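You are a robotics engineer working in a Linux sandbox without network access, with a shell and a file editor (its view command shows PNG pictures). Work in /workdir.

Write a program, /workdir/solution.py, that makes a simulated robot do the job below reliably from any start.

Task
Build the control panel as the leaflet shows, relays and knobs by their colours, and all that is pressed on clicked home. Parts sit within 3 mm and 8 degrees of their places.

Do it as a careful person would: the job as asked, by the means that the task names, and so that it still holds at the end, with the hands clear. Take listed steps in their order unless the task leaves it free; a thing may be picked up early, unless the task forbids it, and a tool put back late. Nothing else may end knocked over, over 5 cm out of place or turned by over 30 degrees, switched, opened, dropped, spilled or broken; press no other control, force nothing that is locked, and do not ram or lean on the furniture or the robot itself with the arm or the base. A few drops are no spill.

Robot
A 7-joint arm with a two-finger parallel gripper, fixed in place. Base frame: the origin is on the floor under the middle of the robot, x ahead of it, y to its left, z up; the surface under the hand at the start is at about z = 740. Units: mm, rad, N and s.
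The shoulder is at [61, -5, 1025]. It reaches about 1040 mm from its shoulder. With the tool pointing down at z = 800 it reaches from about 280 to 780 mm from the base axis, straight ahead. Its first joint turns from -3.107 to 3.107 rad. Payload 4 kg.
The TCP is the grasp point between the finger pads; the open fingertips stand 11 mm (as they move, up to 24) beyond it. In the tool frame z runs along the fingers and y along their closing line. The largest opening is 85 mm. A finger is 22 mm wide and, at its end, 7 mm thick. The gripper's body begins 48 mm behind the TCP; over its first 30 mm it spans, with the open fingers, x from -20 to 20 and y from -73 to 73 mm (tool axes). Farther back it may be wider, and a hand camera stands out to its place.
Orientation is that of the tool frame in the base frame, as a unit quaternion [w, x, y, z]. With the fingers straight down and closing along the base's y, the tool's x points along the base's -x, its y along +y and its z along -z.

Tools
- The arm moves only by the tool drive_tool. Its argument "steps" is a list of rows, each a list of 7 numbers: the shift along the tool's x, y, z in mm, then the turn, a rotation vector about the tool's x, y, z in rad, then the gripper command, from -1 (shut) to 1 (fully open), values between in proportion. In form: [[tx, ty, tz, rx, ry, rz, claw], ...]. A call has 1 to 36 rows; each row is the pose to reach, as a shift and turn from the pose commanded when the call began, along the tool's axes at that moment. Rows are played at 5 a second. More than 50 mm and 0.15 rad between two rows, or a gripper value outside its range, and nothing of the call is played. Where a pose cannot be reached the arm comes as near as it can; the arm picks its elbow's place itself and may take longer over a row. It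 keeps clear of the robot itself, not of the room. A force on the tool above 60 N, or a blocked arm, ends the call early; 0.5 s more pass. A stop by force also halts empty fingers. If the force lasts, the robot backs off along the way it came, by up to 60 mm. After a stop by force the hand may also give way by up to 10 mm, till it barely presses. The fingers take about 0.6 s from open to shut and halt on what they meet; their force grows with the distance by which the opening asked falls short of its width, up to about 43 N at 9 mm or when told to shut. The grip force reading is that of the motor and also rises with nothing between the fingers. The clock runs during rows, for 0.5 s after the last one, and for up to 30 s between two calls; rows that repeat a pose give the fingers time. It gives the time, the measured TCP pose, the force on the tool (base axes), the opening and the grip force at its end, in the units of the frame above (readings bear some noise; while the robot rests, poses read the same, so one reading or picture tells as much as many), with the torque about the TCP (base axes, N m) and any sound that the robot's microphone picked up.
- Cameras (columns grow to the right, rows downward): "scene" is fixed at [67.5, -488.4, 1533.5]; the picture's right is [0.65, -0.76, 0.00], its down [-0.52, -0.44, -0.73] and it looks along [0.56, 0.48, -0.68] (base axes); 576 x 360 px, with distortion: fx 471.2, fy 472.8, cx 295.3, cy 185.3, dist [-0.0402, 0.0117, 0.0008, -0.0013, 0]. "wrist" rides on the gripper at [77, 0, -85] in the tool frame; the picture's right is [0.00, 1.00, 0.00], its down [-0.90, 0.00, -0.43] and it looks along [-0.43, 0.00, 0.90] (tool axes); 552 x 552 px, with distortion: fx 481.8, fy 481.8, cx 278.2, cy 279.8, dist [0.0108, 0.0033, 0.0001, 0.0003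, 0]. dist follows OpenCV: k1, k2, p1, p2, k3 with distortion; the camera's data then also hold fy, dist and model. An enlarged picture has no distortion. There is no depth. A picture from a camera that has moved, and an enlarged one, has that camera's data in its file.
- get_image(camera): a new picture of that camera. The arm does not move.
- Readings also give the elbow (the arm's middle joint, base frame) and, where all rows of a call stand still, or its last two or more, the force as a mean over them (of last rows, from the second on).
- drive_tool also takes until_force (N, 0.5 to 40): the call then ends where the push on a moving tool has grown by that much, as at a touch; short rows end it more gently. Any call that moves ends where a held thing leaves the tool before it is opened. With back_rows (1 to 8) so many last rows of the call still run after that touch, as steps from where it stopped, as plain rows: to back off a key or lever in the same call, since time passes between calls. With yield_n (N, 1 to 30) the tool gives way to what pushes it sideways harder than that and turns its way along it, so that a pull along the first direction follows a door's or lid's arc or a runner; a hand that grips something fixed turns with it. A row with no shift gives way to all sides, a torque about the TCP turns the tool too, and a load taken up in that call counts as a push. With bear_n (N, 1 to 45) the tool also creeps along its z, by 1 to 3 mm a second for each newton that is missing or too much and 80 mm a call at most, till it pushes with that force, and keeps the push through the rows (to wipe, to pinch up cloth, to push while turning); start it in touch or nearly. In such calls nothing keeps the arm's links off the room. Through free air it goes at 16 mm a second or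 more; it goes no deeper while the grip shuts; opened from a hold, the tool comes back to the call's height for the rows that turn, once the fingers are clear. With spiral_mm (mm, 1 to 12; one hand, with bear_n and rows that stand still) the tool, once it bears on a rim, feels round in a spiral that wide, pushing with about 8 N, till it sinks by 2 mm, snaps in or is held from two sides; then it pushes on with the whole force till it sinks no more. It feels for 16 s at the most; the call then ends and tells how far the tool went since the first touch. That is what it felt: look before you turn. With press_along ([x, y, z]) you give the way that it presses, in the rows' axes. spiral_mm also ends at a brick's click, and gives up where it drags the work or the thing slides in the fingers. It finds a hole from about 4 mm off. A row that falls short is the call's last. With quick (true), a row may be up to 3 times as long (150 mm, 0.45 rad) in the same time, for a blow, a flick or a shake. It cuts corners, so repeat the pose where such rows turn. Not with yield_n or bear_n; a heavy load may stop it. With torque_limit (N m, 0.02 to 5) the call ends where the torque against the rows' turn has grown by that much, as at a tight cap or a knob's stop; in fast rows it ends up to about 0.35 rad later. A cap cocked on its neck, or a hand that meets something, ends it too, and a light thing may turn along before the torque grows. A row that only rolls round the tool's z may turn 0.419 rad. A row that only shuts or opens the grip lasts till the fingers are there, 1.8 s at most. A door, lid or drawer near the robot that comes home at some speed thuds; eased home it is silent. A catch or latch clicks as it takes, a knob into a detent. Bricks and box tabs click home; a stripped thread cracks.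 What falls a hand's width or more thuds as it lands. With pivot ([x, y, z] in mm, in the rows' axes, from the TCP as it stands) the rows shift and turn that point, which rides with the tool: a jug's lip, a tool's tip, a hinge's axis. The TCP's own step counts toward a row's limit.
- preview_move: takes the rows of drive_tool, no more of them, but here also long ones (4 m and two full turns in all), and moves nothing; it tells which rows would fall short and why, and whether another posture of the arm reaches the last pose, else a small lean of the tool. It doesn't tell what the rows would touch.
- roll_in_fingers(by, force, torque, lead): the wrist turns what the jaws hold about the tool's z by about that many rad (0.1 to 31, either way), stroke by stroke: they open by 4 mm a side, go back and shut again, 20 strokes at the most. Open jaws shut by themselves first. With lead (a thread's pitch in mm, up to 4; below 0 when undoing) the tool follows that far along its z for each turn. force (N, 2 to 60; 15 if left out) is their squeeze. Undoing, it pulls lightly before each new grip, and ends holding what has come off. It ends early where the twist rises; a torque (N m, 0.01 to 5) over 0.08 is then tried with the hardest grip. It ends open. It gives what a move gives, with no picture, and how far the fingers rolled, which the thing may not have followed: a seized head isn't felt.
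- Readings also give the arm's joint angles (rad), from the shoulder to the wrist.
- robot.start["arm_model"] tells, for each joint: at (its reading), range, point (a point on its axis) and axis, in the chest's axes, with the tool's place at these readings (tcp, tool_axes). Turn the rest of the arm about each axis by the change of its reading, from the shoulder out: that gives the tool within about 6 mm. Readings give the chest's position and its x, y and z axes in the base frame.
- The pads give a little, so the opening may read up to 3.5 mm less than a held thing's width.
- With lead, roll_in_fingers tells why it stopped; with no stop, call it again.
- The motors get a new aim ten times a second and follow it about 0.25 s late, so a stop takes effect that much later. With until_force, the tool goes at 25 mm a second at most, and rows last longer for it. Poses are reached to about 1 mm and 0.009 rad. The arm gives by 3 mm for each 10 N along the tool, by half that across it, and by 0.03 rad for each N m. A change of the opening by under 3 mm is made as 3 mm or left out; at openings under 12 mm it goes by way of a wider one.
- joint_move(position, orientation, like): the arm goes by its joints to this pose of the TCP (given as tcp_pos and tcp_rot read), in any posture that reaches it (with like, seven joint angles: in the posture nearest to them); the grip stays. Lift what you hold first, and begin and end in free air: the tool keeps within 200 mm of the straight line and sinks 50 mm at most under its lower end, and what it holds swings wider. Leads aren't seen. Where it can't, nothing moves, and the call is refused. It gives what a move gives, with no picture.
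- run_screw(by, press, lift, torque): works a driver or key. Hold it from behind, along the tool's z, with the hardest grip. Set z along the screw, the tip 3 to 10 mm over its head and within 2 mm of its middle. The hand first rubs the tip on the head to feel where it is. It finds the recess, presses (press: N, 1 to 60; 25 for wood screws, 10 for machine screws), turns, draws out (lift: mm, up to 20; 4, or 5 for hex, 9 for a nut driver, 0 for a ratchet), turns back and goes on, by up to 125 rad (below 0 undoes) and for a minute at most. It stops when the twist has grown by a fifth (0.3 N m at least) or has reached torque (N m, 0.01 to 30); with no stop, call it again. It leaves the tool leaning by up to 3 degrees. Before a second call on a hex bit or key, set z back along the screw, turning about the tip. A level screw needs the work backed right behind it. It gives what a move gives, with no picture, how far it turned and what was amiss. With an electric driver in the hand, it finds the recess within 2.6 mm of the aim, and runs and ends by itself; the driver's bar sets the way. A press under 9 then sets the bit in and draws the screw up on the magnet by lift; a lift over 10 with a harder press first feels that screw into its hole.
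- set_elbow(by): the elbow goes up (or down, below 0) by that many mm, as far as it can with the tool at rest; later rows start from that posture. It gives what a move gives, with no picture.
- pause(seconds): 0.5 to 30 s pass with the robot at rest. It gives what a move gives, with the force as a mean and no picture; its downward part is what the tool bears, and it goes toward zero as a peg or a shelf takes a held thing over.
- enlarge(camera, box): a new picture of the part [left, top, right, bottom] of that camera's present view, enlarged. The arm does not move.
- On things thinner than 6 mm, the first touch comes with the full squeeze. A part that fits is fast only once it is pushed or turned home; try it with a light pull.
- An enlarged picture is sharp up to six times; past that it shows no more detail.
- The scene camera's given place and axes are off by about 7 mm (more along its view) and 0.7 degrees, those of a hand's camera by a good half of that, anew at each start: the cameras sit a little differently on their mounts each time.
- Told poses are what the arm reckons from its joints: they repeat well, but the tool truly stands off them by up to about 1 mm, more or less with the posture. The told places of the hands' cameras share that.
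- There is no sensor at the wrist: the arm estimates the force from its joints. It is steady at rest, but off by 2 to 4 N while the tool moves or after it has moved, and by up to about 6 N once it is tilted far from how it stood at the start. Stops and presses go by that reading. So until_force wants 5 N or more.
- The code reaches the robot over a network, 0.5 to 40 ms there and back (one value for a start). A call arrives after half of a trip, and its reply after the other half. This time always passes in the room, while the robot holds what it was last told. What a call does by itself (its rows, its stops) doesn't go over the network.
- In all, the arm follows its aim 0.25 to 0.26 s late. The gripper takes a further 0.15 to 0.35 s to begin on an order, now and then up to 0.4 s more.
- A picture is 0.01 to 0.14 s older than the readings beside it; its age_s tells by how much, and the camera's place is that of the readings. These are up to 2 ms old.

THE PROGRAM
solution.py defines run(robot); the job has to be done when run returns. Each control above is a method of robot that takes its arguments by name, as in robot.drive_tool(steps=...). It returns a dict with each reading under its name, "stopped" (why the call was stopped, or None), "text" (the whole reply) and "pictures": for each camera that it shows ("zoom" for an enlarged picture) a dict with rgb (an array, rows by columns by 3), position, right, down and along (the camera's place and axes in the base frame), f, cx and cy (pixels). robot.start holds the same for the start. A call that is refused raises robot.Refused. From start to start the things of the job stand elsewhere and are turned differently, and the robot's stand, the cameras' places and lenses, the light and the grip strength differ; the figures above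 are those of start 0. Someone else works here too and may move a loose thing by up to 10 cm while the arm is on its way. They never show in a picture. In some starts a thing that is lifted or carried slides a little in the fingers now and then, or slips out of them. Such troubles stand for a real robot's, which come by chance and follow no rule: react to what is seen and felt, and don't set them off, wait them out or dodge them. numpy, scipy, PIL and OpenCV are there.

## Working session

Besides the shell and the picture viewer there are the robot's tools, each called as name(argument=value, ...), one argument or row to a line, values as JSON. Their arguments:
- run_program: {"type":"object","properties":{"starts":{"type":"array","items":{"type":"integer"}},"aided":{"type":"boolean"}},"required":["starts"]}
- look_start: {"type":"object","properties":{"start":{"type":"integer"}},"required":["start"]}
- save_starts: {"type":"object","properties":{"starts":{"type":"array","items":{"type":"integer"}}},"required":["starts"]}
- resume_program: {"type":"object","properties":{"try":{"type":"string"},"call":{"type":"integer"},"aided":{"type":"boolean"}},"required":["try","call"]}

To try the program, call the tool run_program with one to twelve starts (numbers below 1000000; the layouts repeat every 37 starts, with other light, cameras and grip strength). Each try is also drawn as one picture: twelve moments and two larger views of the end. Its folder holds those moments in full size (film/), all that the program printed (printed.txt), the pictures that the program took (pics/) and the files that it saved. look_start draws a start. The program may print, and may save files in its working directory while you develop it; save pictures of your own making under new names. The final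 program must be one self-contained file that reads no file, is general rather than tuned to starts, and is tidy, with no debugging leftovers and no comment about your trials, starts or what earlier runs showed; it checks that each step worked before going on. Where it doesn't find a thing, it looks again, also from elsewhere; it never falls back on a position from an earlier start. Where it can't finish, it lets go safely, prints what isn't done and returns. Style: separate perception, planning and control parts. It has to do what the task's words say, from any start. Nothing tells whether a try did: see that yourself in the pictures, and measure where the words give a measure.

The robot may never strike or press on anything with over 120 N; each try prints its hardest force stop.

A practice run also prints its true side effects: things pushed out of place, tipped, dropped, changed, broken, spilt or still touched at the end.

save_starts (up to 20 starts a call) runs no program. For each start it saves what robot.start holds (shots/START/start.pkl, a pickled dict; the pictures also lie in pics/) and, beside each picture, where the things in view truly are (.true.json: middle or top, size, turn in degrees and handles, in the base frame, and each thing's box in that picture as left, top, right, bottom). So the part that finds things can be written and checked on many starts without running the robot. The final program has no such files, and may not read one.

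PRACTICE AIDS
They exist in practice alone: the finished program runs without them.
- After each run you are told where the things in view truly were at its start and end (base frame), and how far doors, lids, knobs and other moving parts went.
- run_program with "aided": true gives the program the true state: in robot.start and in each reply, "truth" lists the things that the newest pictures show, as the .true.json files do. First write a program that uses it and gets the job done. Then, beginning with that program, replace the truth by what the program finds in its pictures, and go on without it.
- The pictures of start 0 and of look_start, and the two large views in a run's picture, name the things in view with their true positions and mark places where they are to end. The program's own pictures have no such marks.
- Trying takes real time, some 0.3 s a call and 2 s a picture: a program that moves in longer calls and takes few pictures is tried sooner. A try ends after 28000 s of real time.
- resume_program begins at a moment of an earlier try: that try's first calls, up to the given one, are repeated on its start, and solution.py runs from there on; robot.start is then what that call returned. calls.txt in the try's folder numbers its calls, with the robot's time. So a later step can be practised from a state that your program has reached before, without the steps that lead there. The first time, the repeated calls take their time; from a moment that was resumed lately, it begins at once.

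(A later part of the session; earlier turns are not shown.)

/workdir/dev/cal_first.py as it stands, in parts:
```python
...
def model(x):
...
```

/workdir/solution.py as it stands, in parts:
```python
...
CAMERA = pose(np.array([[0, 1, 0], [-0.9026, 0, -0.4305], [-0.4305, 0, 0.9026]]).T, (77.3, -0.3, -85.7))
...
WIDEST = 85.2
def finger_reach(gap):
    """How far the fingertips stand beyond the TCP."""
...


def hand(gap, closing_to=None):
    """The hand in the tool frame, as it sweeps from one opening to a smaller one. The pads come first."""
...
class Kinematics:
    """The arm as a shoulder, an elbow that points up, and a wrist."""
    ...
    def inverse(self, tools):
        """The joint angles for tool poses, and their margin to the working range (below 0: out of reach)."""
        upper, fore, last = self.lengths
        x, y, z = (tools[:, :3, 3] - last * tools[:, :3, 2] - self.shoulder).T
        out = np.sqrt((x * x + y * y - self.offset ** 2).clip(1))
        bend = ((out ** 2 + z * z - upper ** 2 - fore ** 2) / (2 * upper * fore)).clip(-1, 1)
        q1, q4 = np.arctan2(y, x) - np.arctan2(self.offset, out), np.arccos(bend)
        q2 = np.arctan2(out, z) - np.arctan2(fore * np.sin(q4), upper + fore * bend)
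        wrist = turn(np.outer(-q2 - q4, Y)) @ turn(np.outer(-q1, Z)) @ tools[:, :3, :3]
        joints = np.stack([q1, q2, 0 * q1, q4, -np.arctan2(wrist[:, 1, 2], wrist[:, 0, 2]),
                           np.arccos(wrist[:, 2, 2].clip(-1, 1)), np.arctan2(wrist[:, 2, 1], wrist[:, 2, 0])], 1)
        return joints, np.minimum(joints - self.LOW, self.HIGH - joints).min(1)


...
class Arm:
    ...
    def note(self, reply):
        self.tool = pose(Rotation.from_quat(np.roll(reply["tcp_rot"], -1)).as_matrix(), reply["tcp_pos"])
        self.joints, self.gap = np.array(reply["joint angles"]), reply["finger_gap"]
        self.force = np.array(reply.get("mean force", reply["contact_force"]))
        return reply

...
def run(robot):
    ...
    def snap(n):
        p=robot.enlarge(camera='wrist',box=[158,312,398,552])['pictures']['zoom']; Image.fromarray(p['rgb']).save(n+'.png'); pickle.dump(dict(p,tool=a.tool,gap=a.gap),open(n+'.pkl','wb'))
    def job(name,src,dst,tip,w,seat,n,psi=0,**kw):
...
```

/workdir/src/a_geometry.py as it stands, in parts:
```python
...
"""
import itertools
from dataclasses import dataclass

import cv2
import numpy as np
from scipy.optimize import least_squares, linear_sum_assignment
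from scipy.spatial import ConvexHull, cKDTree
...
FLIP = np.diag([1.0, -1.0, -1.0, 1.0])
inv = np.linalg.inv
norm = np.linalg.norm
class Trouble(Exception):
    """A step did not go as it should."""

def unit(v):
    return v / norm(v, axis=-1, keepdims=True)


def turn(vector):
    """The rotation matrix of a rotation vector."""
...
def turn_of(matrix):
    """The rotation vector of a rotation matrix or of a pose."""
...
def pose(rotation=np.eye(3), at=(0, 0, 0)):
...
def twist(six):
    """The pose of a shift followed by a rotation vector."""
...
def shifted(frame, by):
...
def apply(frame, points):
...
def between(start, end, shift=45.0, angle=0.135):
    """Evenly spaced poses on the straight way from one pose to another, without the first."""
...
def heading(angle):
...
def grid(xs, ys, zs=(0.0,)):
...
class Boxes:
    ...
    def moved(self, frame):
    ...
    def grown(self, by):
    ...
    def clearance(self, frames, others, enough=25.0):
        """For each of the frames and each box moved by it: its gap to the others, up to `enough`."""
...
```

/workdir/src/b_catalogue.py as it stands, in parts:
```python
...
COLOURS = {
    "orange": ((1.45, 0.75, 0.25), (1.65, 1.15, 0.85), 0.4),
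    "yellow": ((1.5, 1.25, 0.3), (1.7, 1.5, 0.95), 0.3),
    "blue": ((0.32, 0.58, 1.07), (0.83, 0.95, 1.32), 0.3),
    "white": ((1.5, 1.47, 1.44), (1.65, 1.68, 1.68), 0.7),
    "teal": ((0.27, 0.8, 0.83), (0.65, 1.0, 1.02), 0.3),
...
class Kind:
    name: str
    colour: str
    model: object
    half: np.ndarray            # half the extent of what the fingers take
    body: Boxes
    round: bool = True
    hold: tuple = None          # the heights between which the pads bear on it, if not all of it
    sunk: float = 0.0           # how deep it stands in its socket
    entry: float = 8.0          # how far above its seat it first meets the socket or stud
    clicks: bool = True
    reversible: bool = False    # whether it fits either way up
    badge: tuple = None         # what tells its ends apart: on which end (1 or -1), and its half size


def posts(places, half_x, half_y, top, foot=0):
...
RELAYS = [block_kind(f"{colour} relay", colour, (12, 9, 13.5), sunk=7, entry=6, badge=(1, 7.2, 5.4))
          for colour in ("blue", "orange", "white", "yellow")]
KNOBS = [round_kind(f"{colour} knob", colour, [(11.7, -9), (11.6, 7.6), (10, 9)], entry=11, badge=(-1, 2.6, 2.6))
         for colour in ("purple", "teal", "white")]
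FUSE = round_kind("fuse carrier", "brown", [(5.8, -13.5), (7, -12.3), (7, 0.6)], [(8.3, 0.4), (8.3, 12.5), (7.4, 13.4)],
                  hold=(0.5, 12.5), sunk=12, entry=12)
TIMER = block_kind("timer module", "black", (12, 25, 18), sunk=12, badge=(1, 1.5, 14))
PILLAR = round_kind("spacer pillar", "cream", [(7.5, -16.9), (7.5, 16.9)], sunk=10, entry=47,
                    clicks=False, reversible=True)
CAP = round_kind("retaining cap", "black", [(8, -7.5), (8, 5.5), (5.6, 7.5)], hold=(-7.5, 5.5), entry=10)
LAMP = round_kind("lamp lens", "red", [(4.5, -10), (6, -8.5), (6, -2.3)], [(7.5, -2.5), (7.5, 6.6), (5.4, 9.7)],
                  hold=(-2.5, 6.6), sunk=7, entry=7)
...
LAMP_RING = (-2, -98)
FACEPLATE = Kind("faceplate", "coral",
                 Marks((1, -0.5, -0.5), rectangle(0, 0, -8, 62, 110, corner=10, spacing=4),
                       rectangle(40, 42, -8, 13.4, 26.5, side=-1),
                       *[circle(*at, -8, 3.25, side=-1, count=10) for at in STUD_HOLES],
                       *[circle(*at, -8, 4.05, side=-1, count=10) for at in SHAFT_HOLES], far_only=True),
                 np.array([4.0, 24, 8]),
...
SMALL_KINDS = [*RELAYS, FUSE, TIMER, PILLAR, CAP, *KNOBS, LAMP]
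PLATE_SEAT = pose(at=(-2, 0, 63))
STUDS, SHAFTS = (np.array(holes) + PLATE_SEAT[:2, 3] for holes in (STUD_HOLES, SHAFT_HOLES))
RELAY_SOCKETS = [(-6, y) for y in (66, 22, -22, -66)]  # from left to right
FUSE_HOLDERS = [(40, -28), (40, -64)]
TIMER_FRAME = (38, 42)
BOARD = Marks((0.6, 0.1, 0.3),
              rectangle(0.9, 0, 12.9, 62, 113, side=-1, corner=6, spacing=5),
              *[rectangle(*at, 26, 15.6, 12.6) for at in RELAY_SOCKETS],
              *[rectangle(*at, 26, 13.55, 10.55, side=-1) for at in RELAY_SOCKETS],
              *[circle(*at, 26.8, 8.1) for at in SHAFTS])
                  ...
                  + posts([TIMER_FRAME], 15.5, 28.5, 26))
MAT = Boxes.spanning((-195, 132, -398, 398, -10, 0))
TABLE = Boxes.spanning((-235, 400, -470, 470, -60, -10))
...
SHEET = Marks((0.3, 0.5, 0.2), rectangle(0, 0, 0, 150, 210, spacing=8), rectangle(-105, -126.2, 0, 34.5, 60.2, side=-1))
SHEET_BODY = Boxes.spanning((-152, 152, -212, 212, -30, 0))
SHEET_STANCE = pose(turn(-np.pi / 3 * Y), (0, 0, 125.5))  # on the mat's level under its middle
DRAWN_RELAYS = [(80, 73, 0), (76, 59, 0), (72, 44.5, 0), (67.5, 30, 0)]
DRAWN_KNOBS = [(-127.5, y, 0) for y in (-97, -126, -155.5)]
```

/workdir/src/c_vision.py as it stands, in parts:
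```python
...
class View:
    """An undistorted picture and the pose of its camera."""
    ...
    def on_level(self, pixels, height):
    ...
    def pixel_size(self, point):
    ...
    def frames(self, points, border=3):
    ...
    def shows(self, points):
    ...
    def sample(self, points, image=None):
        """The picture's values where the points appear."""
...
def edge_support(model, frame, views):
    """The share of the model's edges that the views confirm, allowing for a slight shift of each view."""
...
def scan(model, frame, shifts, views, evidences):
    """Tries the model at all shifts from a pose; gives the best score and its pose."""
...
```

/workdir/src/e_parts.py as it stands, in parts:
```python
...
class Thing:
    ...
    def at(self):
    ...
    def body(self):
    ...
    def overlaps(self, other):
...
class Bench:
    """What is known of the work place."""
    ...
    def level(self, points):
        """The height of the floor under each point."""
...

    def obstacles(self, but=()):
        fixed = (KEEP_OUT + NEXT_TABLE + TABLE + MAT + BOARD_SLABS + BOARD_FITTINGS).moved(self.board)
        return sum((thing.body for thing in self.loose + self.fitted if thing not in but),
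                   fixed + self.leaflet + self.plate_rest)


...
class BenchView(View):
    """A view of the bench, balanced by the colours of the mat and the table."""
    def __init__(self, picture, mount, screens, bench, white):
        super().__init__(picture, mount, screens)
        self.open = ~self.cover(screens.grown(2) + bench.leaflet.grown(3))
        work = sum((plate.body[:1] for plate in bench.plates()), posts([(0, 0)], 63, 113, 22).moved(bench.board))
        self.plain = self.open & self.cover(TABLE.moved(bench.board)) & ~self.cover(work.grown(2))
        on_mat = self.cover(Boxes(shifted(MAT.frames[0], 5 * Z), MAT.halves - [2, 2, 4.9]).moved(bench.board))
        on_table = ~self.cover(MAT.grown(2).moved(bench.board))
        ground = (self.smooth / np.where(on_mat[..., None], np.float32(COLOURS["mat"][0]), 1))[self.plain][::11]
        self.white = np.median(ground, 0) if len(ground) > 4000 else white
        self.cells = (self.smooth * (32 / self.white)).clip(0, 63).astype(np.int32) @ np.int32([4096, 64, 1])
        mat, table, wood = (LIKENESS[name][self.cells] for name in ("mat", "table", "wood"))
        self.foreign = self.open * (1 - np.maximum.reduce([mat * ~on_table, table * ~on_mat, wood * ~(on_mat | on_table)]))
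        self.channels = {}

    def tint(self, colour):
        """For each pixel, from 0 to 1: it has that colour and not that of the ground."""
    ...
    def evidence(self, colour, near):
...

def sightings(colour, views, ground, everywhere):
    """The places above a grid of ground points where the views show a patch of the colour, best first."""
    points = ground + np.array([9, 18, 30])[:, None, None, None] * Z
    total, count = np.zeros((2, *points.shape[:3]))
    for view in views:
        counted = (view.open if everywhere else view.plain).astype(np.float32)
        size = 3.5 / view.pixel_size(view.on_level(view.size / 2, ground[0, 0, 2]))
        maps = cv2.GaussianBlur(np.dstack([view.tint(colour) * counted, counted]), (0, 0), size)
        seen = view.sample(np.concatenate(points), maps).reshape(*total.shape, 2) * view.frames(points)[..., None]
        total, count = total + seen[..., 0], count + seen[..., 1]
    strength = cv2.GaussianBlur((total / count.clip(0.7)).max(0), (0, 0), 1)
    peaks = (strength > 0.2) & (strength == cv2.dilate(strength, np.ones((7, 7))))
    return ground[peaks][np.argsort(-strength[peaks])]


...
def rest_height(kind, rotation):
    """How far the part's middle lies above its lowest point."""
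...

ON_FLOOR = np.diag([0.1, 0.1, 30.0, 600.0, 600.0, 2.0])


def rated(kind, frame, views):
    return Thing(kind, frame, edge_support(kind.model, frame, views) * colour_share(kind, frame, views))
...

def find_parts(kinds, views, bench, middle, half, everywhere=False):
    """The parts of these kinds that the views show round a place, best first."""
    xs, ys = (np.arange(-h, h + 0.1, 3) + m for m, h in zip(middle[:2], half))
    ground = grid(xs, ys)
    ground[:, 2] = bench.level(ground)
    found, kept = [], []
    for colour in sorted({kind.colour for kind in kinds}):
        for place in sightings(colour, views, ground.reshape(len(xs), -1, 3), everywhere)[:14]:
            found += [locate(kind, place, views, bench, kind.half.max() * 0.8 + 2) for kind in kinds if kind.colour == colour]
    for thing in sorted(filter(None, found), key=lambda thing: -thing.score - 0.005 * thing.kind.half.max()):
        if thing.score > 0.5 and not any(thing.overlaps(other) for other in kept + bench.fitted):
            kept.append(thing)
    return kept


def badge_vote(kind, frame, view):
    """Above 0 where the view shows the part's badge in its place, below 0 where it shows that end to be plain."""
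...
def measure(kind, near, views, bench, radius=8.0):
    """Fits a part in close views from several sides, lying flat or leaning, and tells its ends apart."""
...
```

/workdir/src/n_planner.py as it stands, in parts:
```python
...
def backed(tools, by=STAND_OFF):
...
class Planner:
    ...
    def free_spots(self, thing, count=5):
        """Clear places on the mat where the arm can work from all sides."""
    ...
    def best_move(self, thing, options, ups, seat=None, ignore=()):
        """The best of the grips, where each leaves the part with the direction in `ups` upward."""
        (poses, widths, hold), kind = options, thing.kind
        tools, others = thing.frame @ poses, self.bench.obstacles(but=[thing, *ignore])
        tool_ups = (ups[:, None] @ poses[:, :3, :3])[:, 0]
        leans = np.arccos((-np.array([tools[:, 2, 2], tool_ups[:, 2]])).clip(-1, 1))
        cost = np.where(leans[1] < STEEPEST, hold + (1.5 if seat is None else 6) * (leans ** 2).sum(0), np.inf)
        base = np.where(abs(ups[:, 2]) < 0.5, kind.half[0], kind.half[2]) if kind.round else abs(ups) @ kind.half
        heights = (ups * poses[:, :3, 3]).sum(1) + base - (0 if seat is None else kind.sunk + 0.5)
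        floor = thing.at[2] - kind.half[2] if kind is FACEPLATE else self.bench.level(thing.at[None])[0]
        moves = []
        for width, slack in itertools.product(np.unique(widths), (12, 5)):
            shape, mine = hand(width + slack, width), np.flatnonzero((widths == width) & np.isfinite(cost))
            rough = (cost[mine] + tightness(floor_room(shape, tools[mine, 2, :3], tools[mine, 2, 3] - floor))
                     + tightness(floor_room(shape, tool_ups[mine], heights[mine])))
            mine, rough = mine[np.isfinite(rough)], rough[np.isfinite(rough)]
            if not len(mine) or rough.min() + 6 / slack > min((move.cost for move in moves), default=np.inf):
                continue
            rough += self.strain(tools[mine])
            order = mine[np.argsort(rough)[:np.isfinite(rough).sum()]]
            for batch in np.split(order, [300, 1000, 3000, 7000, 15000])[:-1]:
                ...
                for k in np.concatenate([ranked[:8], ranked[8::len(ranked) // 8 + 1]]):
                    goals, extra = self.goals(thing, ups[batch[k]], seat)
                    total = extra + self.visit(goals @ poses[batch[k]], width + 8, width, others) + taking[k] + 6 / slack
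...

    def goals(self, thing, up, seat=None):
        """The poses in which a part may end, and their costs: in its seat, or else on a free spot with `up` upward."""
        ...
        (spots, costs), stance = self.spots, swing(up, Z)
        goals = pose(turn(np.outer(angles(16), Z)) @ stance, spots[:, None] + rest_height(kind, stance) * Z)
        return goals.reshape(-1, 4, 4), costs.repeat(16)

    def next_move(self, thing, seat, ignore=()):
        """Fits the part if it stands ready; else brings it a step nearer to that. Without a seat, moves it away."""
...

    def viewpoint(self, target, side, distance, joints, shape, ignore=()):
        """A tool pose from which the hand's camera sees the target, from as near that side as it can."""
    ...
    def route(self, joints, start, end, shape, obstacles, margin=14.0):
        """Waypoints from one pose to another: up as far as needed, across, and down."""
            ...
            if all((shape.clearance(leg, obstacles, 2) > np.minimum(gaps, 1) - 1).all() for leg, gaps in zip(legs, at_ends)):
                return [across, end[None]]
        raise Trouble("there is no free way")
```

View /workdir/view/m.png

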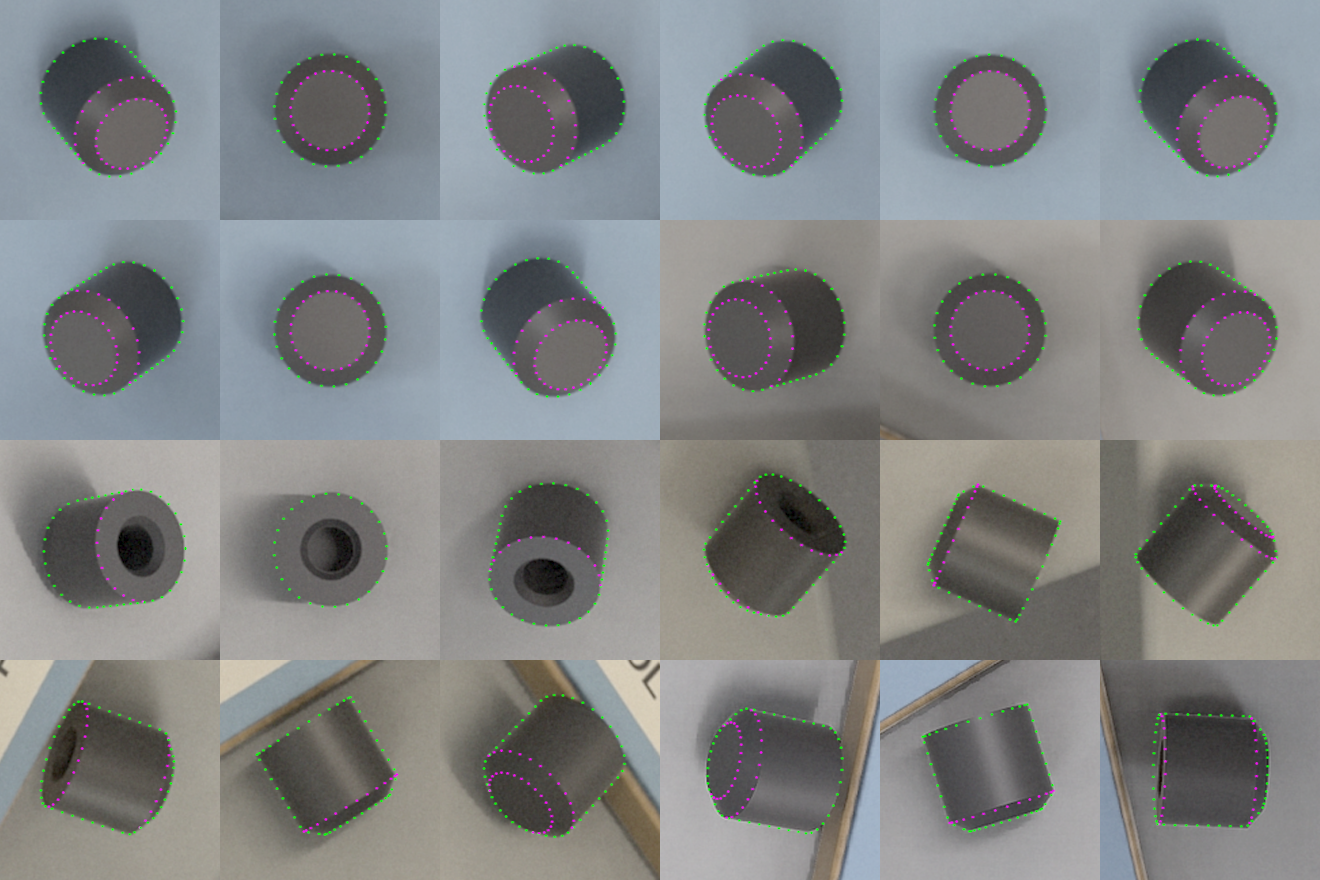

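```bash
cd /workdir && cat > src/d_scene.py <<'E'

# ======================================================================================
# Perception: the board, the hand camera's mount and the leaflet
# ======================================================================================

FIRMLY = np.diag([0.1, 0.1, 0.1, 20.0, 20.0, 20.0])
ON_FLOOR = np.diag([0.1, 0.1, 100.0, 2000.0, 2000.0, 2.0])
LEVEL = np.diag([0.1, 0.1, 1e3, 1e5, 1e5, 20.0])


def largest_patch(mask):
    """The pixels of a mask's largest connected patch, as a mask."""
    closed = cv2.morphologyEx(mask.astype(np.uint8), cv2.MORPH_CLOSE, np.ones((7, 7)))
    count, labels, stats, _ = cv2.connectedComponentsWithStats(closed)
    return labels == (1 + stats[1:, cv2.CC_STAT_AREA].argmax() if count > 1 else 1)


def oblong(points):
    """The pose of the level rectangle round the points, with y along its length and x away from the robot."""
    corners = cv2.boxPoints(cv2.minAreaRect(points[:, :2].astype(np.float32)))
    short = min(np.diff(corners, axis=0), key=norm)
    return pose(turn(np.arctan(short[1] / (short[0] + 1e-9)) * Z), (*corners.mean(0), points[0, 2]))


def green_oblong(view, height):
    """The board's rough pose from its green, or None."""
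    red, green, blue = view.smooth.transpose(2, 0, 1)
    pixels = np.argwhere(largest_patch((green > 1.3 * red) & (green > 1.25 * blue)))[:, ::-1]
    return oblong(view.on_level(pixels, height)) @ pose(at=-18 * Z) if len(pixels) > 300 else None


def yawed(frame, by):
    return [pose(turn(angle * Z) @ frame[:3, :3], frame[:3, 3]) for angle in by]


def find_marks(marks, guesses, view, radius, depth):
    """Finds a flat thing near one of the guessed poses; gives its pose and its edge support."""
    region = view.smooth @ marks.mix / 100
    middle = guesses[0][:3, 3]
    ways = np.array([X, Y, unit(view.eye - middle)])
    for step, count in ((2.5 + radius / 60, 4), (1.0, 3)):
        side, deep = np.arange(-radius, radius + 0.1, step), np.arange(-depth, depth + 0.1, 3 * step)
        channels = [evidence(view, middle, region, 0.8 * step)]
        found = [scan(marks, guess, grid(side, side, [d]) @ ways, [view], channels) for guess in guesses for d in deep]
        guesses = [frame for _, frame in sorted(found, key=lambda hit: -hit[0])[:count]]
        radius, depth = 3, 3
    fitted = [fit(marks, guess, [view], (4, 3, 2, 1.5, 1, 0.7, 0.7), FIRMLY) for guess in guesses]
    support = [edge_support(marks, frame, [view]) for frame in fitted]
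    return fitted[int(np.argmax(support))], max(support)


def solve_mount(views, boards):
    """From the board's pose as each view shows it: the camera's offset on its mount, the board's pose, the misfit."""
    rims = pose(at=25 * Z)
    seen = [inv(view.frame) @ board @ rims for view, board in zip(views, boards)]

    def board_at(x):
        return pose(turn(x[9] * Z), x[6:9])

    def misfit(x):
        errors = [inv(board_at(x) @ rims) @ view.told @ twist(x[:6]) @ s for view, s in zip(views, seen)]
        return np.concatenate([[*e[:3, 3] / 0.3, *turn_of(e) / 0.0015] for e in errors] + [x[:3] / 10])

    found = least_squares(misfit, [*np.zeros(6), *boards[0][:3, 3], turn_of(boards[0])[2]], loss="soft_l1", x_scale="jac")
    return twist(found.x[:6]), board_at(found.x), found.fun.std()


def read_colours(view, points, kinds):
    """The kinds in the order in which their colours are drawn at the points, or None if that is not clear."""
    drawn = np.median(view.sample(points), 1) / np.percentile(view.smooth, 85, axis=(0, 1))
    known = np.array([np.average(COLOURS[kind.colour][:2], axis=0, weights=(3, 1)) for kind in kinds])
    unlike = norm(unit(drawn)[:, None] - unit(known), axis=2)
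    orders = sorted((unlike[range(len(kinds)), order].sum(), order) for order in itertools.permutations(range(len(kinds))))
    (best, order), (second, _) = orders[:2]
    return [kinds[k] for k in order] if best < 0.2 * len(kinds) and second - best > 0.1 else None

E
python - <<'E'
p='src/e_parts.py'; s=open(p).read()
s=s.replace('''ON_FLOOR = np.diag([0.1, 0.1, 30.0, 600.0, 600.0, 2.0])


''','')
s=s.replace('''[self.plain][::11]
''','''[self.plain][::11]
        ground = ground[ground[:, 0] < 1.4 * ground[:, 1]]
''')
s=s.replace('''    def obstacles(self, but=()):''','''    def ground(self, middle, half):
        """A grid of points on the floors round a place."""
        xs, ys = (np.arange(-h, h + 0.1, 3) for h in half)
        points = grid(xs, ys) @ self.board[:3, :3].T + middle
        points[:, 2] = self.level(points)
        return points.reshape(len(xs), len(ys), 3)

    def obstacles(self, but=()):''')
s=s.replace('''def find_parts(kinds, views, bench, middle, half, everywhere=False):
    """The parts of these kinds that the views show round a place, best first."""
    xs, ys = (np.arange(-h, h + 0.1, 3) + m for m, h in zip(middle[:2], half))
    ground = grid(xs, ys)
    ground[:, 2] = bench.level(ground)
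''','''def find_parts(kinds, views, bench, ground, everywhere=False):
    """The parts of these kinds that the views show on a grid of ground points, best first."""
''').replace("ground.reshape(len(xs), -1, 3), everywhere)","ground, everywhere)")
s=s.rstrip('\n')+'''


def find_faceplate(views, bench, ground):
    """The faceplate, where the views show it on a grid of ground points, or None."""
    points = ground * [1, 1, 0] + (bench.board[2, 3] + 10) * Z
    seen = [view.frames(points) * view.sample(points, view.open.astype(np.float32)) for view in views]
    coral = sum(share * view.sample(points, view.tint("coral")) for share, view in zip(seen, views))
    patch = points[largest_patch(coral > 0.3 * sum(seen).clip(1))]
    if len(patch) < 1000:
        return None
    guess = oblong(patch) @ pose(at=8 * Z)
    outline = apply(guess, FACEPLATE.model.points)
    clearest = max(views, key=lambda view: view.shows(outline).mean() - 0.1 * view.pixel_size(guess[:3, 3]))
    frame, _ = find_marks(FACEPLATE.model, yawed(guess, (0, np.pi)), clearest, 14, 9)
    frame = fit(FACEPLATE.model, frame, views, (3, 2, 1, 0.7), FIRMLY)
    return Thing(FACEPLATE, frame, edge_support(FACEPLATE.model, frame, views))


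def follow_up(thing, view):
    """A resting part as one more view shows it; a flat view tells nothing of its distance."""
    sight = unit(view.eye - thing.at)
    stiffness = np.vstack([LEVEL if thing.kind is FACEPLATE else ON_FLOOR, [*sight * 100 * (sight[2] < 0.6), 0, 0, 0]])
    frame = fit(thing.kind.model, thing.frame, [view], (2.5, 1.5, 1, 0.7), stiffness)
    return Thing(thing.kind, frame, edge_support(thing.kind.model, frame, [view]))


def in_fingers(thing, tool, view):
    """A held part as the view shows it: it can only slide or turn between the pads."""
    closing = tool[:3, 1]
    stiffness = np.zeros((7, 6))
    stiffness[:3, :3] = 0.5 * np.eye(3) + 10 * np.outer(closing, closing)
    stiffness[3:6, 3:] = 5000 * np.eye(3) - 4950 * np.outer(closing, closing)
    stiffness[6, :3] = 8 * unit(view.eye - thing.at)
    frame = fit(thing.kind.model, thing.frame, [view], (2, 1.5, 1, 0.7), stiffness)
    return Thing(thing.kind, frame, edge_support(thing.kind.model, frame, [view]))

'''
open(p,'w').write(s)
p='src/b_catalogue.py'; s=open(p).read()
s=s.replace("hold=(-7.5, 5.5), entry=10)","hold=(-7.5, 5.5), entry=10,\n                 badge=(-1, 3.3, 3.3), drop=2)").replace("entry=11, badge=(-1, 2.6, 2.6))","entry=11, badge=(-1, 3.3, 3.3), drop=2)")
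s=s.replace("    clicks: bool = True\n","    drop: float = 0.0           # from how high it may be let go of, where it is too short for the fingers\n    clicks: bool = True\n")
s=s.replace("SHEET_STANCE = pose(turn(-np.pi / 3 * Y), (0, 0, 125.5))  # on the mat's level under its middle","SHEET_STANCE = pose(turn(-np.pi / 3 * Y), (240, 0, 125.5))  # how it leans behind the board, and about where")
s=s.replace("DRAWN_KNOBS = [(-127.5, y, 0) for y in (-97, -126, -155.5)]","DRAWN_KNOBS = [(-10, -127.5, 0), (-14.5, -146, 0), (-19, -164, 0)]")
s=s.replace("MAT = Boxes","MAT_HEIGHT = 750.0  # roughly; the pictures tell it exactly\nMAT = Boxes")
s=s.rstrip('\n')+'''


def steps(relays, knobs):
    """The leaflet's steps in their order: each part's kind, and its seat in the board's frame."""
    rows = [(relays, RELAY_SOCKETS, 34), ([FUSE] * 2, FUSE_HOLDERS, 31.5), ([TIMER], [TIMER_FRAME], 36),
            ([PILLAR] * 4, STUDS, 35), ([FACEPLATE], [PLATE_SEAT[:2, 3]], PLATE_SEAT[2, 3]), ([CAP] * 4, STUDS, 62.7),
            (knobs, SHAFTS, 64.5), ([LAMP], [LAMP_RING + PLATE_SEAT[:2, 3]], 65)]
    return [(kind, pose(at=(*at, height))) for kinds, places, height in rows for kind, at in zip(kinds, places)]

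'''
open(p,'w').write(s)
p='src/n_planner.py'; s=open(p).read()
s=s.replace("+ base - (0 if seat is None else kind.sunk + 0.5)","+ base + (drop if seat is None else -kind.sunk - 0.5)")
s=s.replace("        heights = (ups *","        drop = kind.drop * (ups @ thing.frame[2, :3] < 0.7)\n        heights = (ups *")
s=s.replace("self.goals(thing, ups[batch[k]], seat)","self.goals(kind, ups[batch[k]], drop[batch[k]], seat)")
s=s.replace("def goals(self, thing, up, seat=None):","def goals(self, kind, up, drop, seat):").replace('''upward."""
        kind = thing.kind
        if seat is not None:
            count''','''upward."""
        if seat is not None:
            count''')
s=s.replace('''spots[:, None] + rest_height(kind, stance) * Z)
        return goals.reshape(-1, 4, 4), costs.repeat(16)''','''spots[:, None] + (rest_height(kind, stance) + drop) * Z)
        outward = (goals[..., :3, 2] * unit((spots - self.kinematics.shoulder) * [1, 1, 0])[:, None]).sum(2)
        return goals.reshape(-1, 4, 4), (costs[:, None] + 4 * (outward + 0.4 * (abs(up[2]) < 0.5)).clip(0)).ravel()''')
s=s.replace("return [across, end[None]]","return [across[:1], across[1:], end[None]]")
open(p,'w').write(s)
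E
cat > src/r_arm.py <<'E'

# ======================================================================================
# Control: the arm and its camera
# ======================================================================================

class Arm:
    """The robot's controls, in terms of poses in the base frame."""

    def __init__(self, robot):
        self.robot, self.opening, self.clicks = robot, WIDEST, 0
        self.lens, self.mount = robot.start["pictures"]["wrist"], np.eye(4)
        self.note(robot.start)

    def note(self, reply):
        self.tool = pose(Rotation.from_quat(np.roll(reply["tcp_rot"], -1)).as_matrix(), reply["tcp_pos"])
        self.joints, self.gap = np.array(reply["joint angles"]), reply["finger_gap"]
        self.force = np.array(reply.get("mean force", reply["contact_force"]))
        self.clicks += bool(re.search("heard:.*(snap|click)", reply["text"]))
        return reply["stopped"]

    def drive(self, poses, origin=None, **options):
        """Plays the poses as rows; gives the reason why they were stopped, or None."""
        steps = inv(self.tool if origin is None else origin) @ np.array(poses)
        claw = np.full((len(steps), 1), np.clip(2 * self.opening / WIDEST - 1, -1, 1))
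        return self.note(self.robot.drive_tool(steps=np.hstack([steps[:, :3, 3], turn_of(steps), claw]).tolist(), **options))

    def follow(self, legs, stride=45.0):
        """Goes through free air along lists of waypoints, and comes to rest."""
        rows = [self.tool]
        for leg in legs:
            fine = np.concatenate([rows[-1:]] + [between(a, b, 2, 0.006) for a, b in zip([rows[-1], *leg], leg)])
            taken = np.cumsum(np.maximum(norm(np.diff(fine[:, :3, 3], axis=0), axis=1) / stride,
                                         norm(turn_of(fine[1:] @ inv(fine[:-1])), axis=1) / 0.135))
            rows += list(fine[1 + np.searchsorted(taken, np.linspace(0, taken[-1], int(taken[-1]) + 2)[1:] - 1e-9)])
        rows += rows[-1:] * 2
        for first in range(1, len(rows), 36):
            stopped = self.drive(rows[first:first + 36], rows[first - 1])
            if stopped:
                raise Trouble(stopped)

    def settle(self, target):
        for _ in range(2):
            if norm(target[:3, 3] - self.tool[:3, 3]) > 0.3 or norm(turn_of(target @ inv(self.tool))) > 0.005:
                self.drive(between(self.tool, target, 10))

    def feel_to(self, target, force=8.0, stride=4.0):
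        """Goes slowly toward a pose until it touches something; gives how far short of it the tool stays."""
        stopped = self.drive(between(self.tool, target, stride)[:36], until_force=force)
        if stopped and "as was asked" not in stopped:
            raise Trouble(stopped)
        return norm(target[:3, 3] - self.tool[:3, 3]) if stopped else 0.0

    def bear(self, force, rows=5):
        """Pushes straight down with that force."""
        self.drive([self.tool] * rows, bear_n=force, press_along=(-self.tool[2, :3]).tolist())

    def set_opening(self, opening):
        self.opening = opening
        self.drive([self.tool] * 3)

    def raise_elbow(self):
        if abs(self.joints[2]) > 0.25:
            self.note(self.robot.set_elbow(by=150))

    def picture(self, target=None, half=55.0):
        """A picture of the hand's camera: whole, or enlarged to so many mm round a target."""
        if target is None:
            return self.robot.get_image(camera="wrist")["pictures"]["wrist"]
        local = apply(inv(self.tool @ CAMERA @ self.mount), target)
        scale, size = self.lens["f"] / local[2], np.array(self.lens["rgb"].shape[1::-1])
        reach = int(np.clip(half * scale, 46, size.min() // 2))
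        middle = (local[:2] * scale + (self.lens["cx"], self.lens["cy"])).astype(int).clip(reach, size - reach)
        return self.robot.enlarge(camera="wrist", box=[*(middle - reach).tolist(), *(middle + reach).tolist()])["pictures"]["zoom"]

E
cat > src/s_scout.py <<'E'

# ======================================================================================
# Control: moving about and looking
# ======================================================================================

def leaning_to(azimuth, tilt):
    return np.sin(tilt) * heading(np.float64(azimuth)) + np.cos(tilt) * Z


class Scout:
    """Takes the hand round the bench and keeps what is known of the bench up to date."""

    def __init__(self, robot):
        self.arm, self.scene = Arm(robot), View(robot.start["pictures"]["scene"])
        self.bench = Bench(np.eye(4))
        self.planner = Planner(Kinematics(robot.start), self.bench)
        self.white = np.full(3, 130.0)
        self.held = self.hold = None    # the thing in the fingers, and its pose in the tool frame

    def shape(self):
        if self.held:
            return hand(self.arm.gap) + self.held.kind.body.moved(self.hold)
        return hand(max(self.arm.gap, self.arm.opening), min(self.arm.gap, self.arm.opening))

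    def travel(self, end):
        arm = self.arm
        for _ in range(3):
            legs = self.planner.route(arm.joints, arm.tool, end, self.shape(), self.bench.obstacles(but=[self.held]))
            arm.follow(legs, 28 if self.held else 45)
            arm.raise_elbow()
            if norm(end[:3, 3] - arm.tool[:3, 3]) < 8 and norm(turn_of(end @ inv(arm.tool))) < 0.05:
                return
        raise Trouble("the arm does not get to its place")

    def view(self, target=None, half=55.0, but=()):
        """A view from where the hand is; the fingers and the fitted parts are known to hide what is behind them."""
        screens = sum((thing.body for thing in self.bench.fitted if thing not in but and thing.kind is not FACEPLATE),
                      hand(self.arm.gap)[:8].moved(self.arm.tool))
        view = BenchView(self.arm.picture(target, half), self.arm.mount, screens.grown(0.5), self.bench, self.white)
        self.white = view.white * 130 / view.white[1]
        return view

    def face(self, target, side=Z, distance=240.0, roll=None, ignore=()):
        joints = self.arm.joints if roll is None else np.append(self.arm.joints[:6], roll)
        self.travel(self.planner.viewpoint(target, side, distance, joints, self.shape(), ignore))

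    def suppose_board(self, frame):
        self.bench.board, self.bench.leaflet = frame, SHEET_BODY.moved(frame @ SHEET_STANCE).grown(40)

    def board_from(self, side, distance, roll, radius):
        """Looks at where the board is thought to be; gives the view, the board's pose in it and its edge support."""
        self.face(apply(self.bench.board, 30 * Z), side, distance, roll)
        view = View(self.arm.picture(), screens=self.shape()[:8].moved(self.arm.tool).grown(4))
        guess = self.bench.board if radius < 25 else green_oblong(view, MAT_HEIGHT + 18)
        if guess is None:
            return view, self.bench.board, 0.0
        return view, *find_marks(BOARD, yawed(guess, (0,) if radius < 25 else (0, -0.06, 0.06)), view, radius, 15)

    def find_board(self):
        """Finds the board, and from several views of it how the camera sits on the hand."""
        places = [green_oblong(self.scene, MAT_HEIGHT + 18)]
        places += [pose(at=(x, y, MAT_HEIGHT)) for x in (500, 620) for y in (0, 200, -200)]
        for place in places:
            if place is None or not 300 < place[0, 3] < 800 or abs(place[1, 3]) > 400:
                continue
            self.suppose_board(place)
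            _, frame, support = self.board_from(Z, 330, 0, 30)
            if support < 0.68:
                continue
            self.suppose_board(pose(turn(turn_of(frame)[2] * Z), (*frame[:2, 3], MAT_HEIGHT)))
            looks = [self.board_from(leaning_to(azimuth, tilt), 260, roll, 18) for azimuth, tilt, roll in (
                (0, 0, -2.6), (1.6, 0.5, -1.6), (3.1, 0.5, -0.8), (0, 0.33, 0), (-1.6, 0.5, 0.5), (3.1, 0.4, 1.6), (0, 0, 2.6))]
            looks = [(view, frame) for view, frame, support in looks if support > 0.7]
            if len(looks) >= 4:
                mount, board, misfit = solve_mount(*zip(*looks))
                if misfit < 3:
                    self.arm.mount = mount
                    return self.suppose_board(board)
        raise Trouble("the board is not to be found")

    def read_leaflet(self):
        """Finds the leaflet; gives the relays and the knobs in the order in which it draws them."""
        guess = self.bench.board @ SHEET_STANCE
        for azimuth, tilt, distance in ((3.1, 0.75, 430), (2.6, 0.7, 400), (3.7, 0.7, 400), (3.1, 0.5, 460)):
            self.face(apply(guess, 45 * Z), leaning_to(azimuth, tilt), distance - 45)
            sheet, support = find_marks(SHEET, yawed(guess, np.arange(-0.4, 0.41, 0.04)), self.view(), 110, 0)
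            if support > 0.55:
                self.bench.leaflet = SHEET_BODY.moved(sheet)
                spot = grid(*[np.linspace(-2.5, 2.5, 6)] * 2)
                orders = [read_colours(self.view(apply(sheet, drawn).mean(0)), apply(sheet, np.array(drawn)[:, None] + spot), kinds)
                          for drawn, kinds in ((DRAWN_RELAYS, RELAYS), (DRAWN_KNOBS, KNOBS))]
                if all(orders):
                    return orders
        raise Trouble("the leaflet cannot be read")

    def survey(self, kinds, side=Z, everywhere=False):
        """Looks over the whole bench and notes the loose parts of these kinds afresh."""
        bench, shots = self.bench, []
        places = [(-110, y, 40) for y in (-330, -110, 110, 330)] + [(80, y, 40) for y in (330, 110, -110, -330)]
        for place in apply(bench.board, places):
            self.face(place, side, 340)
            shots.append((self.arm.picture(), self.arm.mount, self.shape()[:8].moved(self.arm.tool)))
        ground = bench.ground(apply(bench.board, 20 * X), (265, 500))
        if FACEPLATE in kinds:
            plate = find_faceplate([BenchView(*shot, bench, self.white) for shot in shots], bench, ground)
            bench.loose = [plate] if plate and plate.score > 0.5 else []
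        else:
            bench.loose = []
        views = [BenchView(*shot, bench, self.white) for shot in shots]
        bench.loose += find_parts([kind for kind in SMALL_KINDS if kind in kinds], views, bench, ground, everywhere)

    def inspect(self, thing):
        """Looks closely at a thing from two sides and measures it; says whether it is there."""
        kind, bench = thing.kind, self.bench
        axis = thing.frame[:3, 2] if abs(thing.frame[2, 2]) < 0.7 else np.cross(Z, thing.at)
        azimuth = np.arctan2(axis[1], axis[0]) + np.pi * (axis @ (self.arm.tool[:3, 3] - thing.at) < 0)
        views, found = [], None
        for turned, tilt in ((0, 0.45), (np.pi, 0.45), (np.pi / 2, 0.5), (-np.pi / 2, 0.5)):
            self.face(thing.at, leaning_to(azimuth + turned, tilt), 300 if kind is FACEPLATE else 240, ignore=[thing])
            views.append(self.view(None if kind is FACEPLATE else thing.at, 60))
            if len(views) < 2:
                continue
            if kind is FACEPLATE:
                found = find_faceplate(views, bench, bench.ground(thing.at, (200, 200)))
            else:
                nearby = find_parts([kind], views, bench, bench.ground(thing.at, (54, 54)), everywhere=True)
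                place = min(nearby, key=lambda other: norm(other.at - thing.at) - 60 * other.score, default=thing).at
                found = measure(kind, place, views, bench)
            if not found or found.score < 0.45:
                return False
            told_apart = kind.round or not kind.badge or any(badge_vote(kind, found.frame @ flip, view)
                                                             for view in views for flip in (np.eye(4), FLIP))
            if found.score > 0.78 and told_apart:
                break
        if found.score < 0.62:
            return False
        thing.frame, thing.score = found.frame, found.score
        bench.loose = [other for other in bench.loose if other is thing or not other.overlaps(thing)]
        return True

    def find(self, kind, wanted):
        """A loose part of that kind, freshly measured. `wanted` are the kinds that are still loose."""
        for side in (Z, leaning_to(np.pi, 0.4), leaning_to(np.pi / 2, 0.4), None):
            known = [thing for thing in self.bench.loose if thing.kind is kind]
            for thing in sorted(known, key=lambda thing: -thing.handled - thing.score):
                if self.inspect(thing):
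                    return thing
                self.bench.loose.remove(thing)
            if side is not None:
                self.survey(wanted, side, everywhere=side[2] < 1)
        raise Missing(f"no {kind.name} is to be found")

E
cat > src/t_builder.py <<'E'

# ======================================================================================
# Control: taking and fitting the parts
# ======================================================================================

SEATED = 3.0  # a part that stops within this height of its seat has gone in


class Builder(Scout):
    def take(self, move):
        """Grips a thing after a last look at it, and lifts it."""
        arm, thing = self.arm, move.thing
        arm.opening = move.opening
        self.travel(backed(thing.frame @ move.grip))
        seen = follow_up(thing, self.view(thing.at, 200 if thing.kind is FACEPLATE else 40))
        if seen.score < 0.45 or norm(seen.at - thing.at) > 2.5:
            raise Trouble(f"the {thing.kind.name} has moved")
        thing.frame = seen.frame
        tool = thing.frame @ move.grip
        arm.settle(backed(tool))
        if arm.feel_to(backed(tool, 4)) or arm.feel_to(tool, stride=2) > 2:
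            raise Trouble(f"the fingers meet something at the {thing.kind.name}")
        arm.set_opening(0)
        thing.handled += 1
        if abs(arm.gap - move.width + 0.5) > 2.5:
            raise Trouble(f"the fingers have missed the {thing.kind.name}")
        self.held, self.hold = thing, inv(move.grip)
        self.hold[[0, 2], 3] = (inv(arm.tool) @ thing.frame)[[0, 2], 3]
        if thing.kind is FACEPLATE and not len(self.bench.plate_rest.frames):
            self.bench.plate_rest = posts([(0, 0)], 62, 110, -11, -21).moved(thing.frame)
        self.first_look = self.look_in_hand()
        arm.follow([[shifted(arm.tool, 15 * Z)]], 8)

    def look_in_hand(self):
        """The held part as the camera shows it, in the tool frame."""
        self.held.frame = self.arm.tool @ self.hold
        view = self.view(self.held.at, 200 if self.held.kind is FACEPLATE else 35)
        seen = in_fingers(self.held, self.arm.tool, view)
        return Thing(seen.kind, inv(self.arm.tool) @ seen.frame, seen.score)

    def let_go(self):
        arm = self.arm
        self.held.frame, self.held = arm.tool @ self.hold, None
        arm.set_opening(arm.gap + 8)
        arm.follow([[backed(arm.tool)]], 15)

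    def set_down(self, goal):
        tool = goal @ inv(self.hold)
        self.travel(shifted(tool, 16 * Z))
        self.look_in_hand()
        self.arm.settle(shifted(tool, 16 * Z))
        if not self.arm.feel_to(shifted(tool, 3 * Z), 6):
            self.arm.feel_to(shifted(tool, -5 * Z), 6, 1)
        self.arm.drive([shifted(self.arm.tool, 0.4 * Z)])
        self.let_go()

    def sight_seat(self, seat):
        """Where a seat is as the camera shows it from the hand's present posture."""
        plates = [thing for thing in self.bench.fitted if thing.kind is FACEPLATE]
        marks, frame = (FACEPLATE.model, plates[0].frame) if plates else (BOARD, self.bench.board)
        view = self.view()
        view.screens += self.held.body.grown(1.5)
        seen = fit(marks, frame, [view], (2, 1.5, 1, 0.7), LEVEL + np.diag([3, 3, 0, 0, 0, 1e4]))
        shift = seen[:3, 3] - frame[:3, 3]
        return shifted(seat, shift) if edge_support(marks, seen, [view]) > 0.5 and norm(shift) < 3 else seat

    def insert(self, goal):
        """Lowers the held part into its seat."""
        arm, kind = self.arm, self.held.kind
        self.travel(shifted(goal, (kind.entry + 15) * Z) @ inv(self.hold))
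        arm.settle(shifted(goal, (kind.entry + 15) * Z) @ inv(self.hold))
        self.look_in_hand()
        tool = self.sight_seat(goal) @ inv(self.hold)
        for offset in [np.zeros(3), *1.3 * heading(np.array([0, 2, 1, 3]) * np.pi / 2) @ tool[:3, :3].T * [1, 1, 0]]:
            above = shifted(tool, offset + (kind.entry + 4) * Z)
            arm.follow([[shifted(arm.tool, (above[2, 3] - arm.tool[2, 3]) * Z)]], 10)
            arm.settle(above)
            arm.feel_to(shifted(tool, offset - 5 * Z), 8, 2.5)
            if arm.tool[2, 3] - tool[2, 3] < SEATED:
                return
        raise Trouble(f"the {kind.name} does not go into its seat")

    def press(self, forces, clicks):
        """Pushes down harder and harder until there is one more click, then eases off."""
        arm, height = self.arm, self.arm.tool[2, 3]
        for force in forces:
            if arm.clicks > clicks or arm.tool[2, 3] < height - 5:
                break
            arm.bear(force)
        arm.bear(2, rows=7)

    def press_with_fingertips(self, thing, clicks):
        arm = self.arm
        top = thing.at + thing.kind.half[2] * Z
        tool = backed(pose(arm.tool[:3, :3], top), finger_reach(0))
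        arm.follow([[shifted(tool, 10 * Z)]], 15)
        arm.set_opening(0)
        arm.feel_to(shifted(tool, -5 * Z), 8, 2.5)
        self.press((25, 36, 45, 45), clicks)
        arm.follow([[shifted(arm.tool, 25 * Z)]], 15)

    def fit_part(self, goal):
        arm, thing, clicks = self.arm, self.held, self.arm.clicks
        self.insert(goal)
        if thing.kind.clicks:
            self.press((14, 20), clicks)
        self.let_go()
        if thing.kind.clicks and arm.clicks == clicks:
            self.press_with_fingertips(thing, clicks)
        thing.frame = goal
        seen = follow_up(thing, self.view(thing.at, 200 if thing.kind is FACEPLATE else 40))
        if arm.clicks == clicks and (thing.kind.clicks or seen.score < 0.45 or norm(seen.at - thing.at) > 2.5):
            raise Trouble(f"the {thing.kind.name} is not home")
        self.bench.loose.remove(thing)
        self.bench.fitted.append(thing)

    def plan(self, thing, seat):
        """The next move for a thing, or else for a neighbour that is in the fingers' way."""
        move = self.planner.next_move(thing, seat)
        if move:
            return move
        others = [other for other in self.bench.loose if other is not thing and other.kind is not FACEPLATE]
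        for other in sorted(others, key=lambda other: norm(other.at - thing.at))[:3]:
            if norm(other.at - thing.at) < 70:
                if not self.inspect(other):
                    self.bench.loose.remove(other)
                    return self.plan(thing, seat)
                move = self.planner.next_move(other, None)
                if move:
                    return move
        raise Trouble(f"the {thing.kind.name} cannot be gripped")

    def recover(self):
        """After trouble: sets down what is still held, and gets the hand clear."""
        arm = self.arm
        if self.held and arm.gap > 4:
            arm.follow([[shifted(arm.tool, 20 * Z)]], 10)
            self.held.frame = arm.tool @ self.hold
            spot = self.planner.free_spots(self.held)[0][0]
            self.set_down(pose(self.held.frame[:3, :3], spot + rest_height(self.held.kind, self.held.frame) * Z))
        elif self.held:
            self.held.frame = arm.tool @ self.hold
            self.held.frame[2, 3] = self.bench.level(self.held.at[None])[0] + rest_height(self.held.kind, self.held.frame)
            self.held = None
        if arm.opening == 0:
            arm.set_opening(arm.gap + 8)
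        if self.shape().clearance(arm.tool[None], self.bench.obstacles()).min() < 10:
            arm.follow([[backed(arm.tool)]], 15)

    def install(self, kind, seat, wanted):
        """Brings one part of that kind into its seat, by way of the mat where it has to be turned."""
        for _ in range(12):
            try:
                move = self.plan(self.find(kind, wanted), self.bench.board @ seat)
                self.take(move)
                if move.fits:
                    return self.fit_part(move.goal)
                self.set_down(move.goal)
            except Trouble as trouble:
                print(f"{kind.name}: {trouble}; trying again")
                self.recover()
        raise Trouble(f"the {kind.name} could not be fitted")


def run(robot):
    builder = Builder(robot)
    builder.find_board()
    todo = steps(*builder.read_leaflet())
    builder.survey([kind for kind, _ in todo])
    while todo:
        builder.install(*todo[0], [kind for kind, _ in todo])
        todo.pop(0)
    builder.face(apply(builder.bench.board, 80 * Z), Z, 300)
    print("The control panel is built.")
E
python - <<'E'
p='/workdir/src/a_geometry.py'; s=open(p).read()
s=s.replace("import itertools\n","import itertools\nimport re\n").replace("least_squares, linear_sum_assignment","least_squares")
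s=s.replace('''def unit(v):''','''class Missing(Exception):
    """A part is nowhere to be seen."""


def unit(v):''')
open(p,'w').write(s)
E
cat > dev/debug.py <<'E'


# ---------------- development layer ----------------
import pickle, copy, time, traceback, functools
np.set_printoptions(precision=1, suppress=True, linewidth=200)
_LOG = open('log.txt', 'w', buffering=1); _S = dict(n=0, clock=0, k=0, truth=None); _DUMP = open('dump.pkl', 'wb')
def _log(*a): print(f"[{_S['n']} {_S['clock']:.0f}s]", *a, file=_LOG)
def _fmt(x):
    if isinstance(x, Thing): return f"<{x.kind.name} {x.at} z{np.array2string(x.frame[:3,2],precision=2)} {x.score:.2f}>"
    if isinstance(x, Kind): return x.name
    if isinstance(x, Move):
        ln = lambda T: np.degrees(np.arccos(-T[2, 2].clip(-1, 1)))
        return f"<move {ln(x.thing.frame@x.grip):.0f}/{ln(x.goal@x.grip):.0f} w{x.width:.0f}+{x.opening-x.width:.0f} c{x.cost:.1f} hold{inv(x.grip)[:3,3]} to{x.goal[:3,3]} up{x.goal[2,2]:.0f} fits={x.fits}>"
    if isinstance(x, np.ndarray): return f"{x[:3,3]}r{turn_of(x)*57.3}" if x.shape == (4, 4) else str(x) if x.size < 8 else 'arr'
    if isinstance(x, (list, tuple)): return '(' + ' '.join(_fmt(y) for y in x) + ')'
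    if isinstance(x, (float, np.floating)): return f"{x:.2f}"
    return str(x) if x is None or isinstance(x, (int, str, bool)) else '.'
class _Pk(pickle.Pickler):
    def persistent_id(s, o):
        if isinstance(o, Kind): return ('kind', o.name)
        if isinstance(o, (Marks, Solid)): return ('model', 'BOARD' if o is BOARD else 'SHEET' if o is SHEET else [k.name for k in SMALL_KINDS + [FACEPLATE] if k.model is o][0])
        if isinstance(o, View): return ('view', type(o).__name__, o._args, o.screens)
        if isinstance(o, (Thing, Bench, Boxes, Move, Planner, Kinematics)): return ('obj', type(o).__name__, id(o), o.__dict__)
def _keep_args(cls):
    init = cls.__init__
    def f(s, pic, *a, **k):
        init(s, pic, *a, **k)
        a = list(a)
        if cls is BenchView:
            b = a[2] = copy.copy(a[2]); b.loose = [copy.copy(t) for t in b.loose]; b.fitted = [copy.copy(t) for t in b.fitted]
        s._args = ({q: v for q, v in pic.items() if q != 'rgb'}, a, k)
    cls.__init__ = f
_keep_args(View); _keep_args(BenchView)
def _trace(owner, name, dump=False, show=None):
    fn = globals()[name] if owner is None else getattr(owner, name)
    def f(*a, **k):
        tag = ''
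        if dump: _S['k'] += 1; tag = f"#{_S['k']}"; import io; bio = io.BytesIO(); _Pk(bio).dump((a, k)); pickle.dump((_S['k'], name, bio.getvalue()), _DUMP); _DUMP.flush()
        pre = _fmt([a[i] for i in show or () if i < len(a)]); t = time.process_time()
        try: r = fn(*a, **k)
        except Exception as e: _log(name + tag, pre, 'RAISES', repr(e)); raise
        _log(name + tag, pre, '->', _fmt(r), f"{time.process_time()-t:.1f}s"); return r
    if owner is None: globals()[name] = f
    else: setattr(owner, name, f)
for _n in ('find_marks', 'solve_mount', 'read_colours', 'find_parts', 'find_faceplate'): _trace(None, _n, True)
_trace(None, 'measure', True, (0, 1)); _trace(None, 'follow_up', True, (0,)); _trace(None, 'in_fingers', True, (0,))
_trace(Planner, 'next_move', True); _trace(Scout, 'inspect', False, (1,))
for _n, _sh in (('look_in_hand', ()), ('sight_seat', (1,)), ('insert', (1,)), ('set_down', (1,)), ('take', ()), ('fit_part', ()), ('recover', ()), ('install', (1,)), ('press_with_fingertips', ())): _trace(Builder, _n, False, _sh)
_route = Planner.route
def _r(*a, **k):
    try: return _route(*a, **k)
    except Trouble:
        import io; _S['k'] += 1; bio = io.BytesIO(); _Pk(bio).dump((a, k)); pickle.dump((_S['k'], 'route', bio.getvalue()), _DUMP); _DUMP.flush(); _log(f"route#{_S['k']} FAILS"); raise
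Planner.route = _r
class _Robot:
    def __init__(s, r):
        s.r, s.start, s.Refused = r, r.start, r.Refused; s.calls = open('moves.txt', 'w', buffering=1)
        for c, p in r.start['pictures'].items(): p['file'] = f'000_{c}'
    def __getattr__(s, name):
        def f(**k):
            _S['n'] += 1; r = getattr(s.r, name)(**k); _S['clock'] = r.get('clock', _S['clock'])
            for c, p in (r.get('pictures') or {}).items(): p['file'] = f"{_S['n']:03d}_{c}"
            if 'tcp_pos' in r:
                extra = ' | '.join(l for l in r['text'].split('\n') if not l.startswith(('chest', 'elbow', 'joint', 'tcp_', 'clock', 'contact_f', 'mean f', 'torque', 'finger_g', 'grip_f')))
                print(_S['n'], f"{r['clock']:.0f}s", name[:5], len(k.get('steps', ())), {q: v for q, v in k.items() if q not in ('steps', 'press_along')} or '', r['tcp_pos'], 'F', r['contact_force'], 'gap', r['finger_gap'], 'q', np.array2string(np.array(r['joint angles']), precision=2), extra[:230], file=s.calls)
            if r.get('truth'): pickle.dump((_S['n'], 'truth', r['truth']), _DUMP)
            return r
        return f
_run = run
def run(robot):
    t = time.process_time()
    try: _run(_Robot(robot))
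    except Exception: print(traceback.format_exc()[-700:])
    print('cpu', round(time.process_time() - t)); _DUMP.close()
E
cat > build.sh <<'E'
#!/bin/sh
cd /workdir; cat src/[a-y]_*.py > solution.py
[ "$1" = final ] || cat dev/debug.py >> solution.py
[ -n "$2" ] && cat "$2" >> solution.py
python -m py_compile solution.py && wc -l solution.py
E
chmod +x build.sh; ./build.sh
```

```text
1602 solution.py
```

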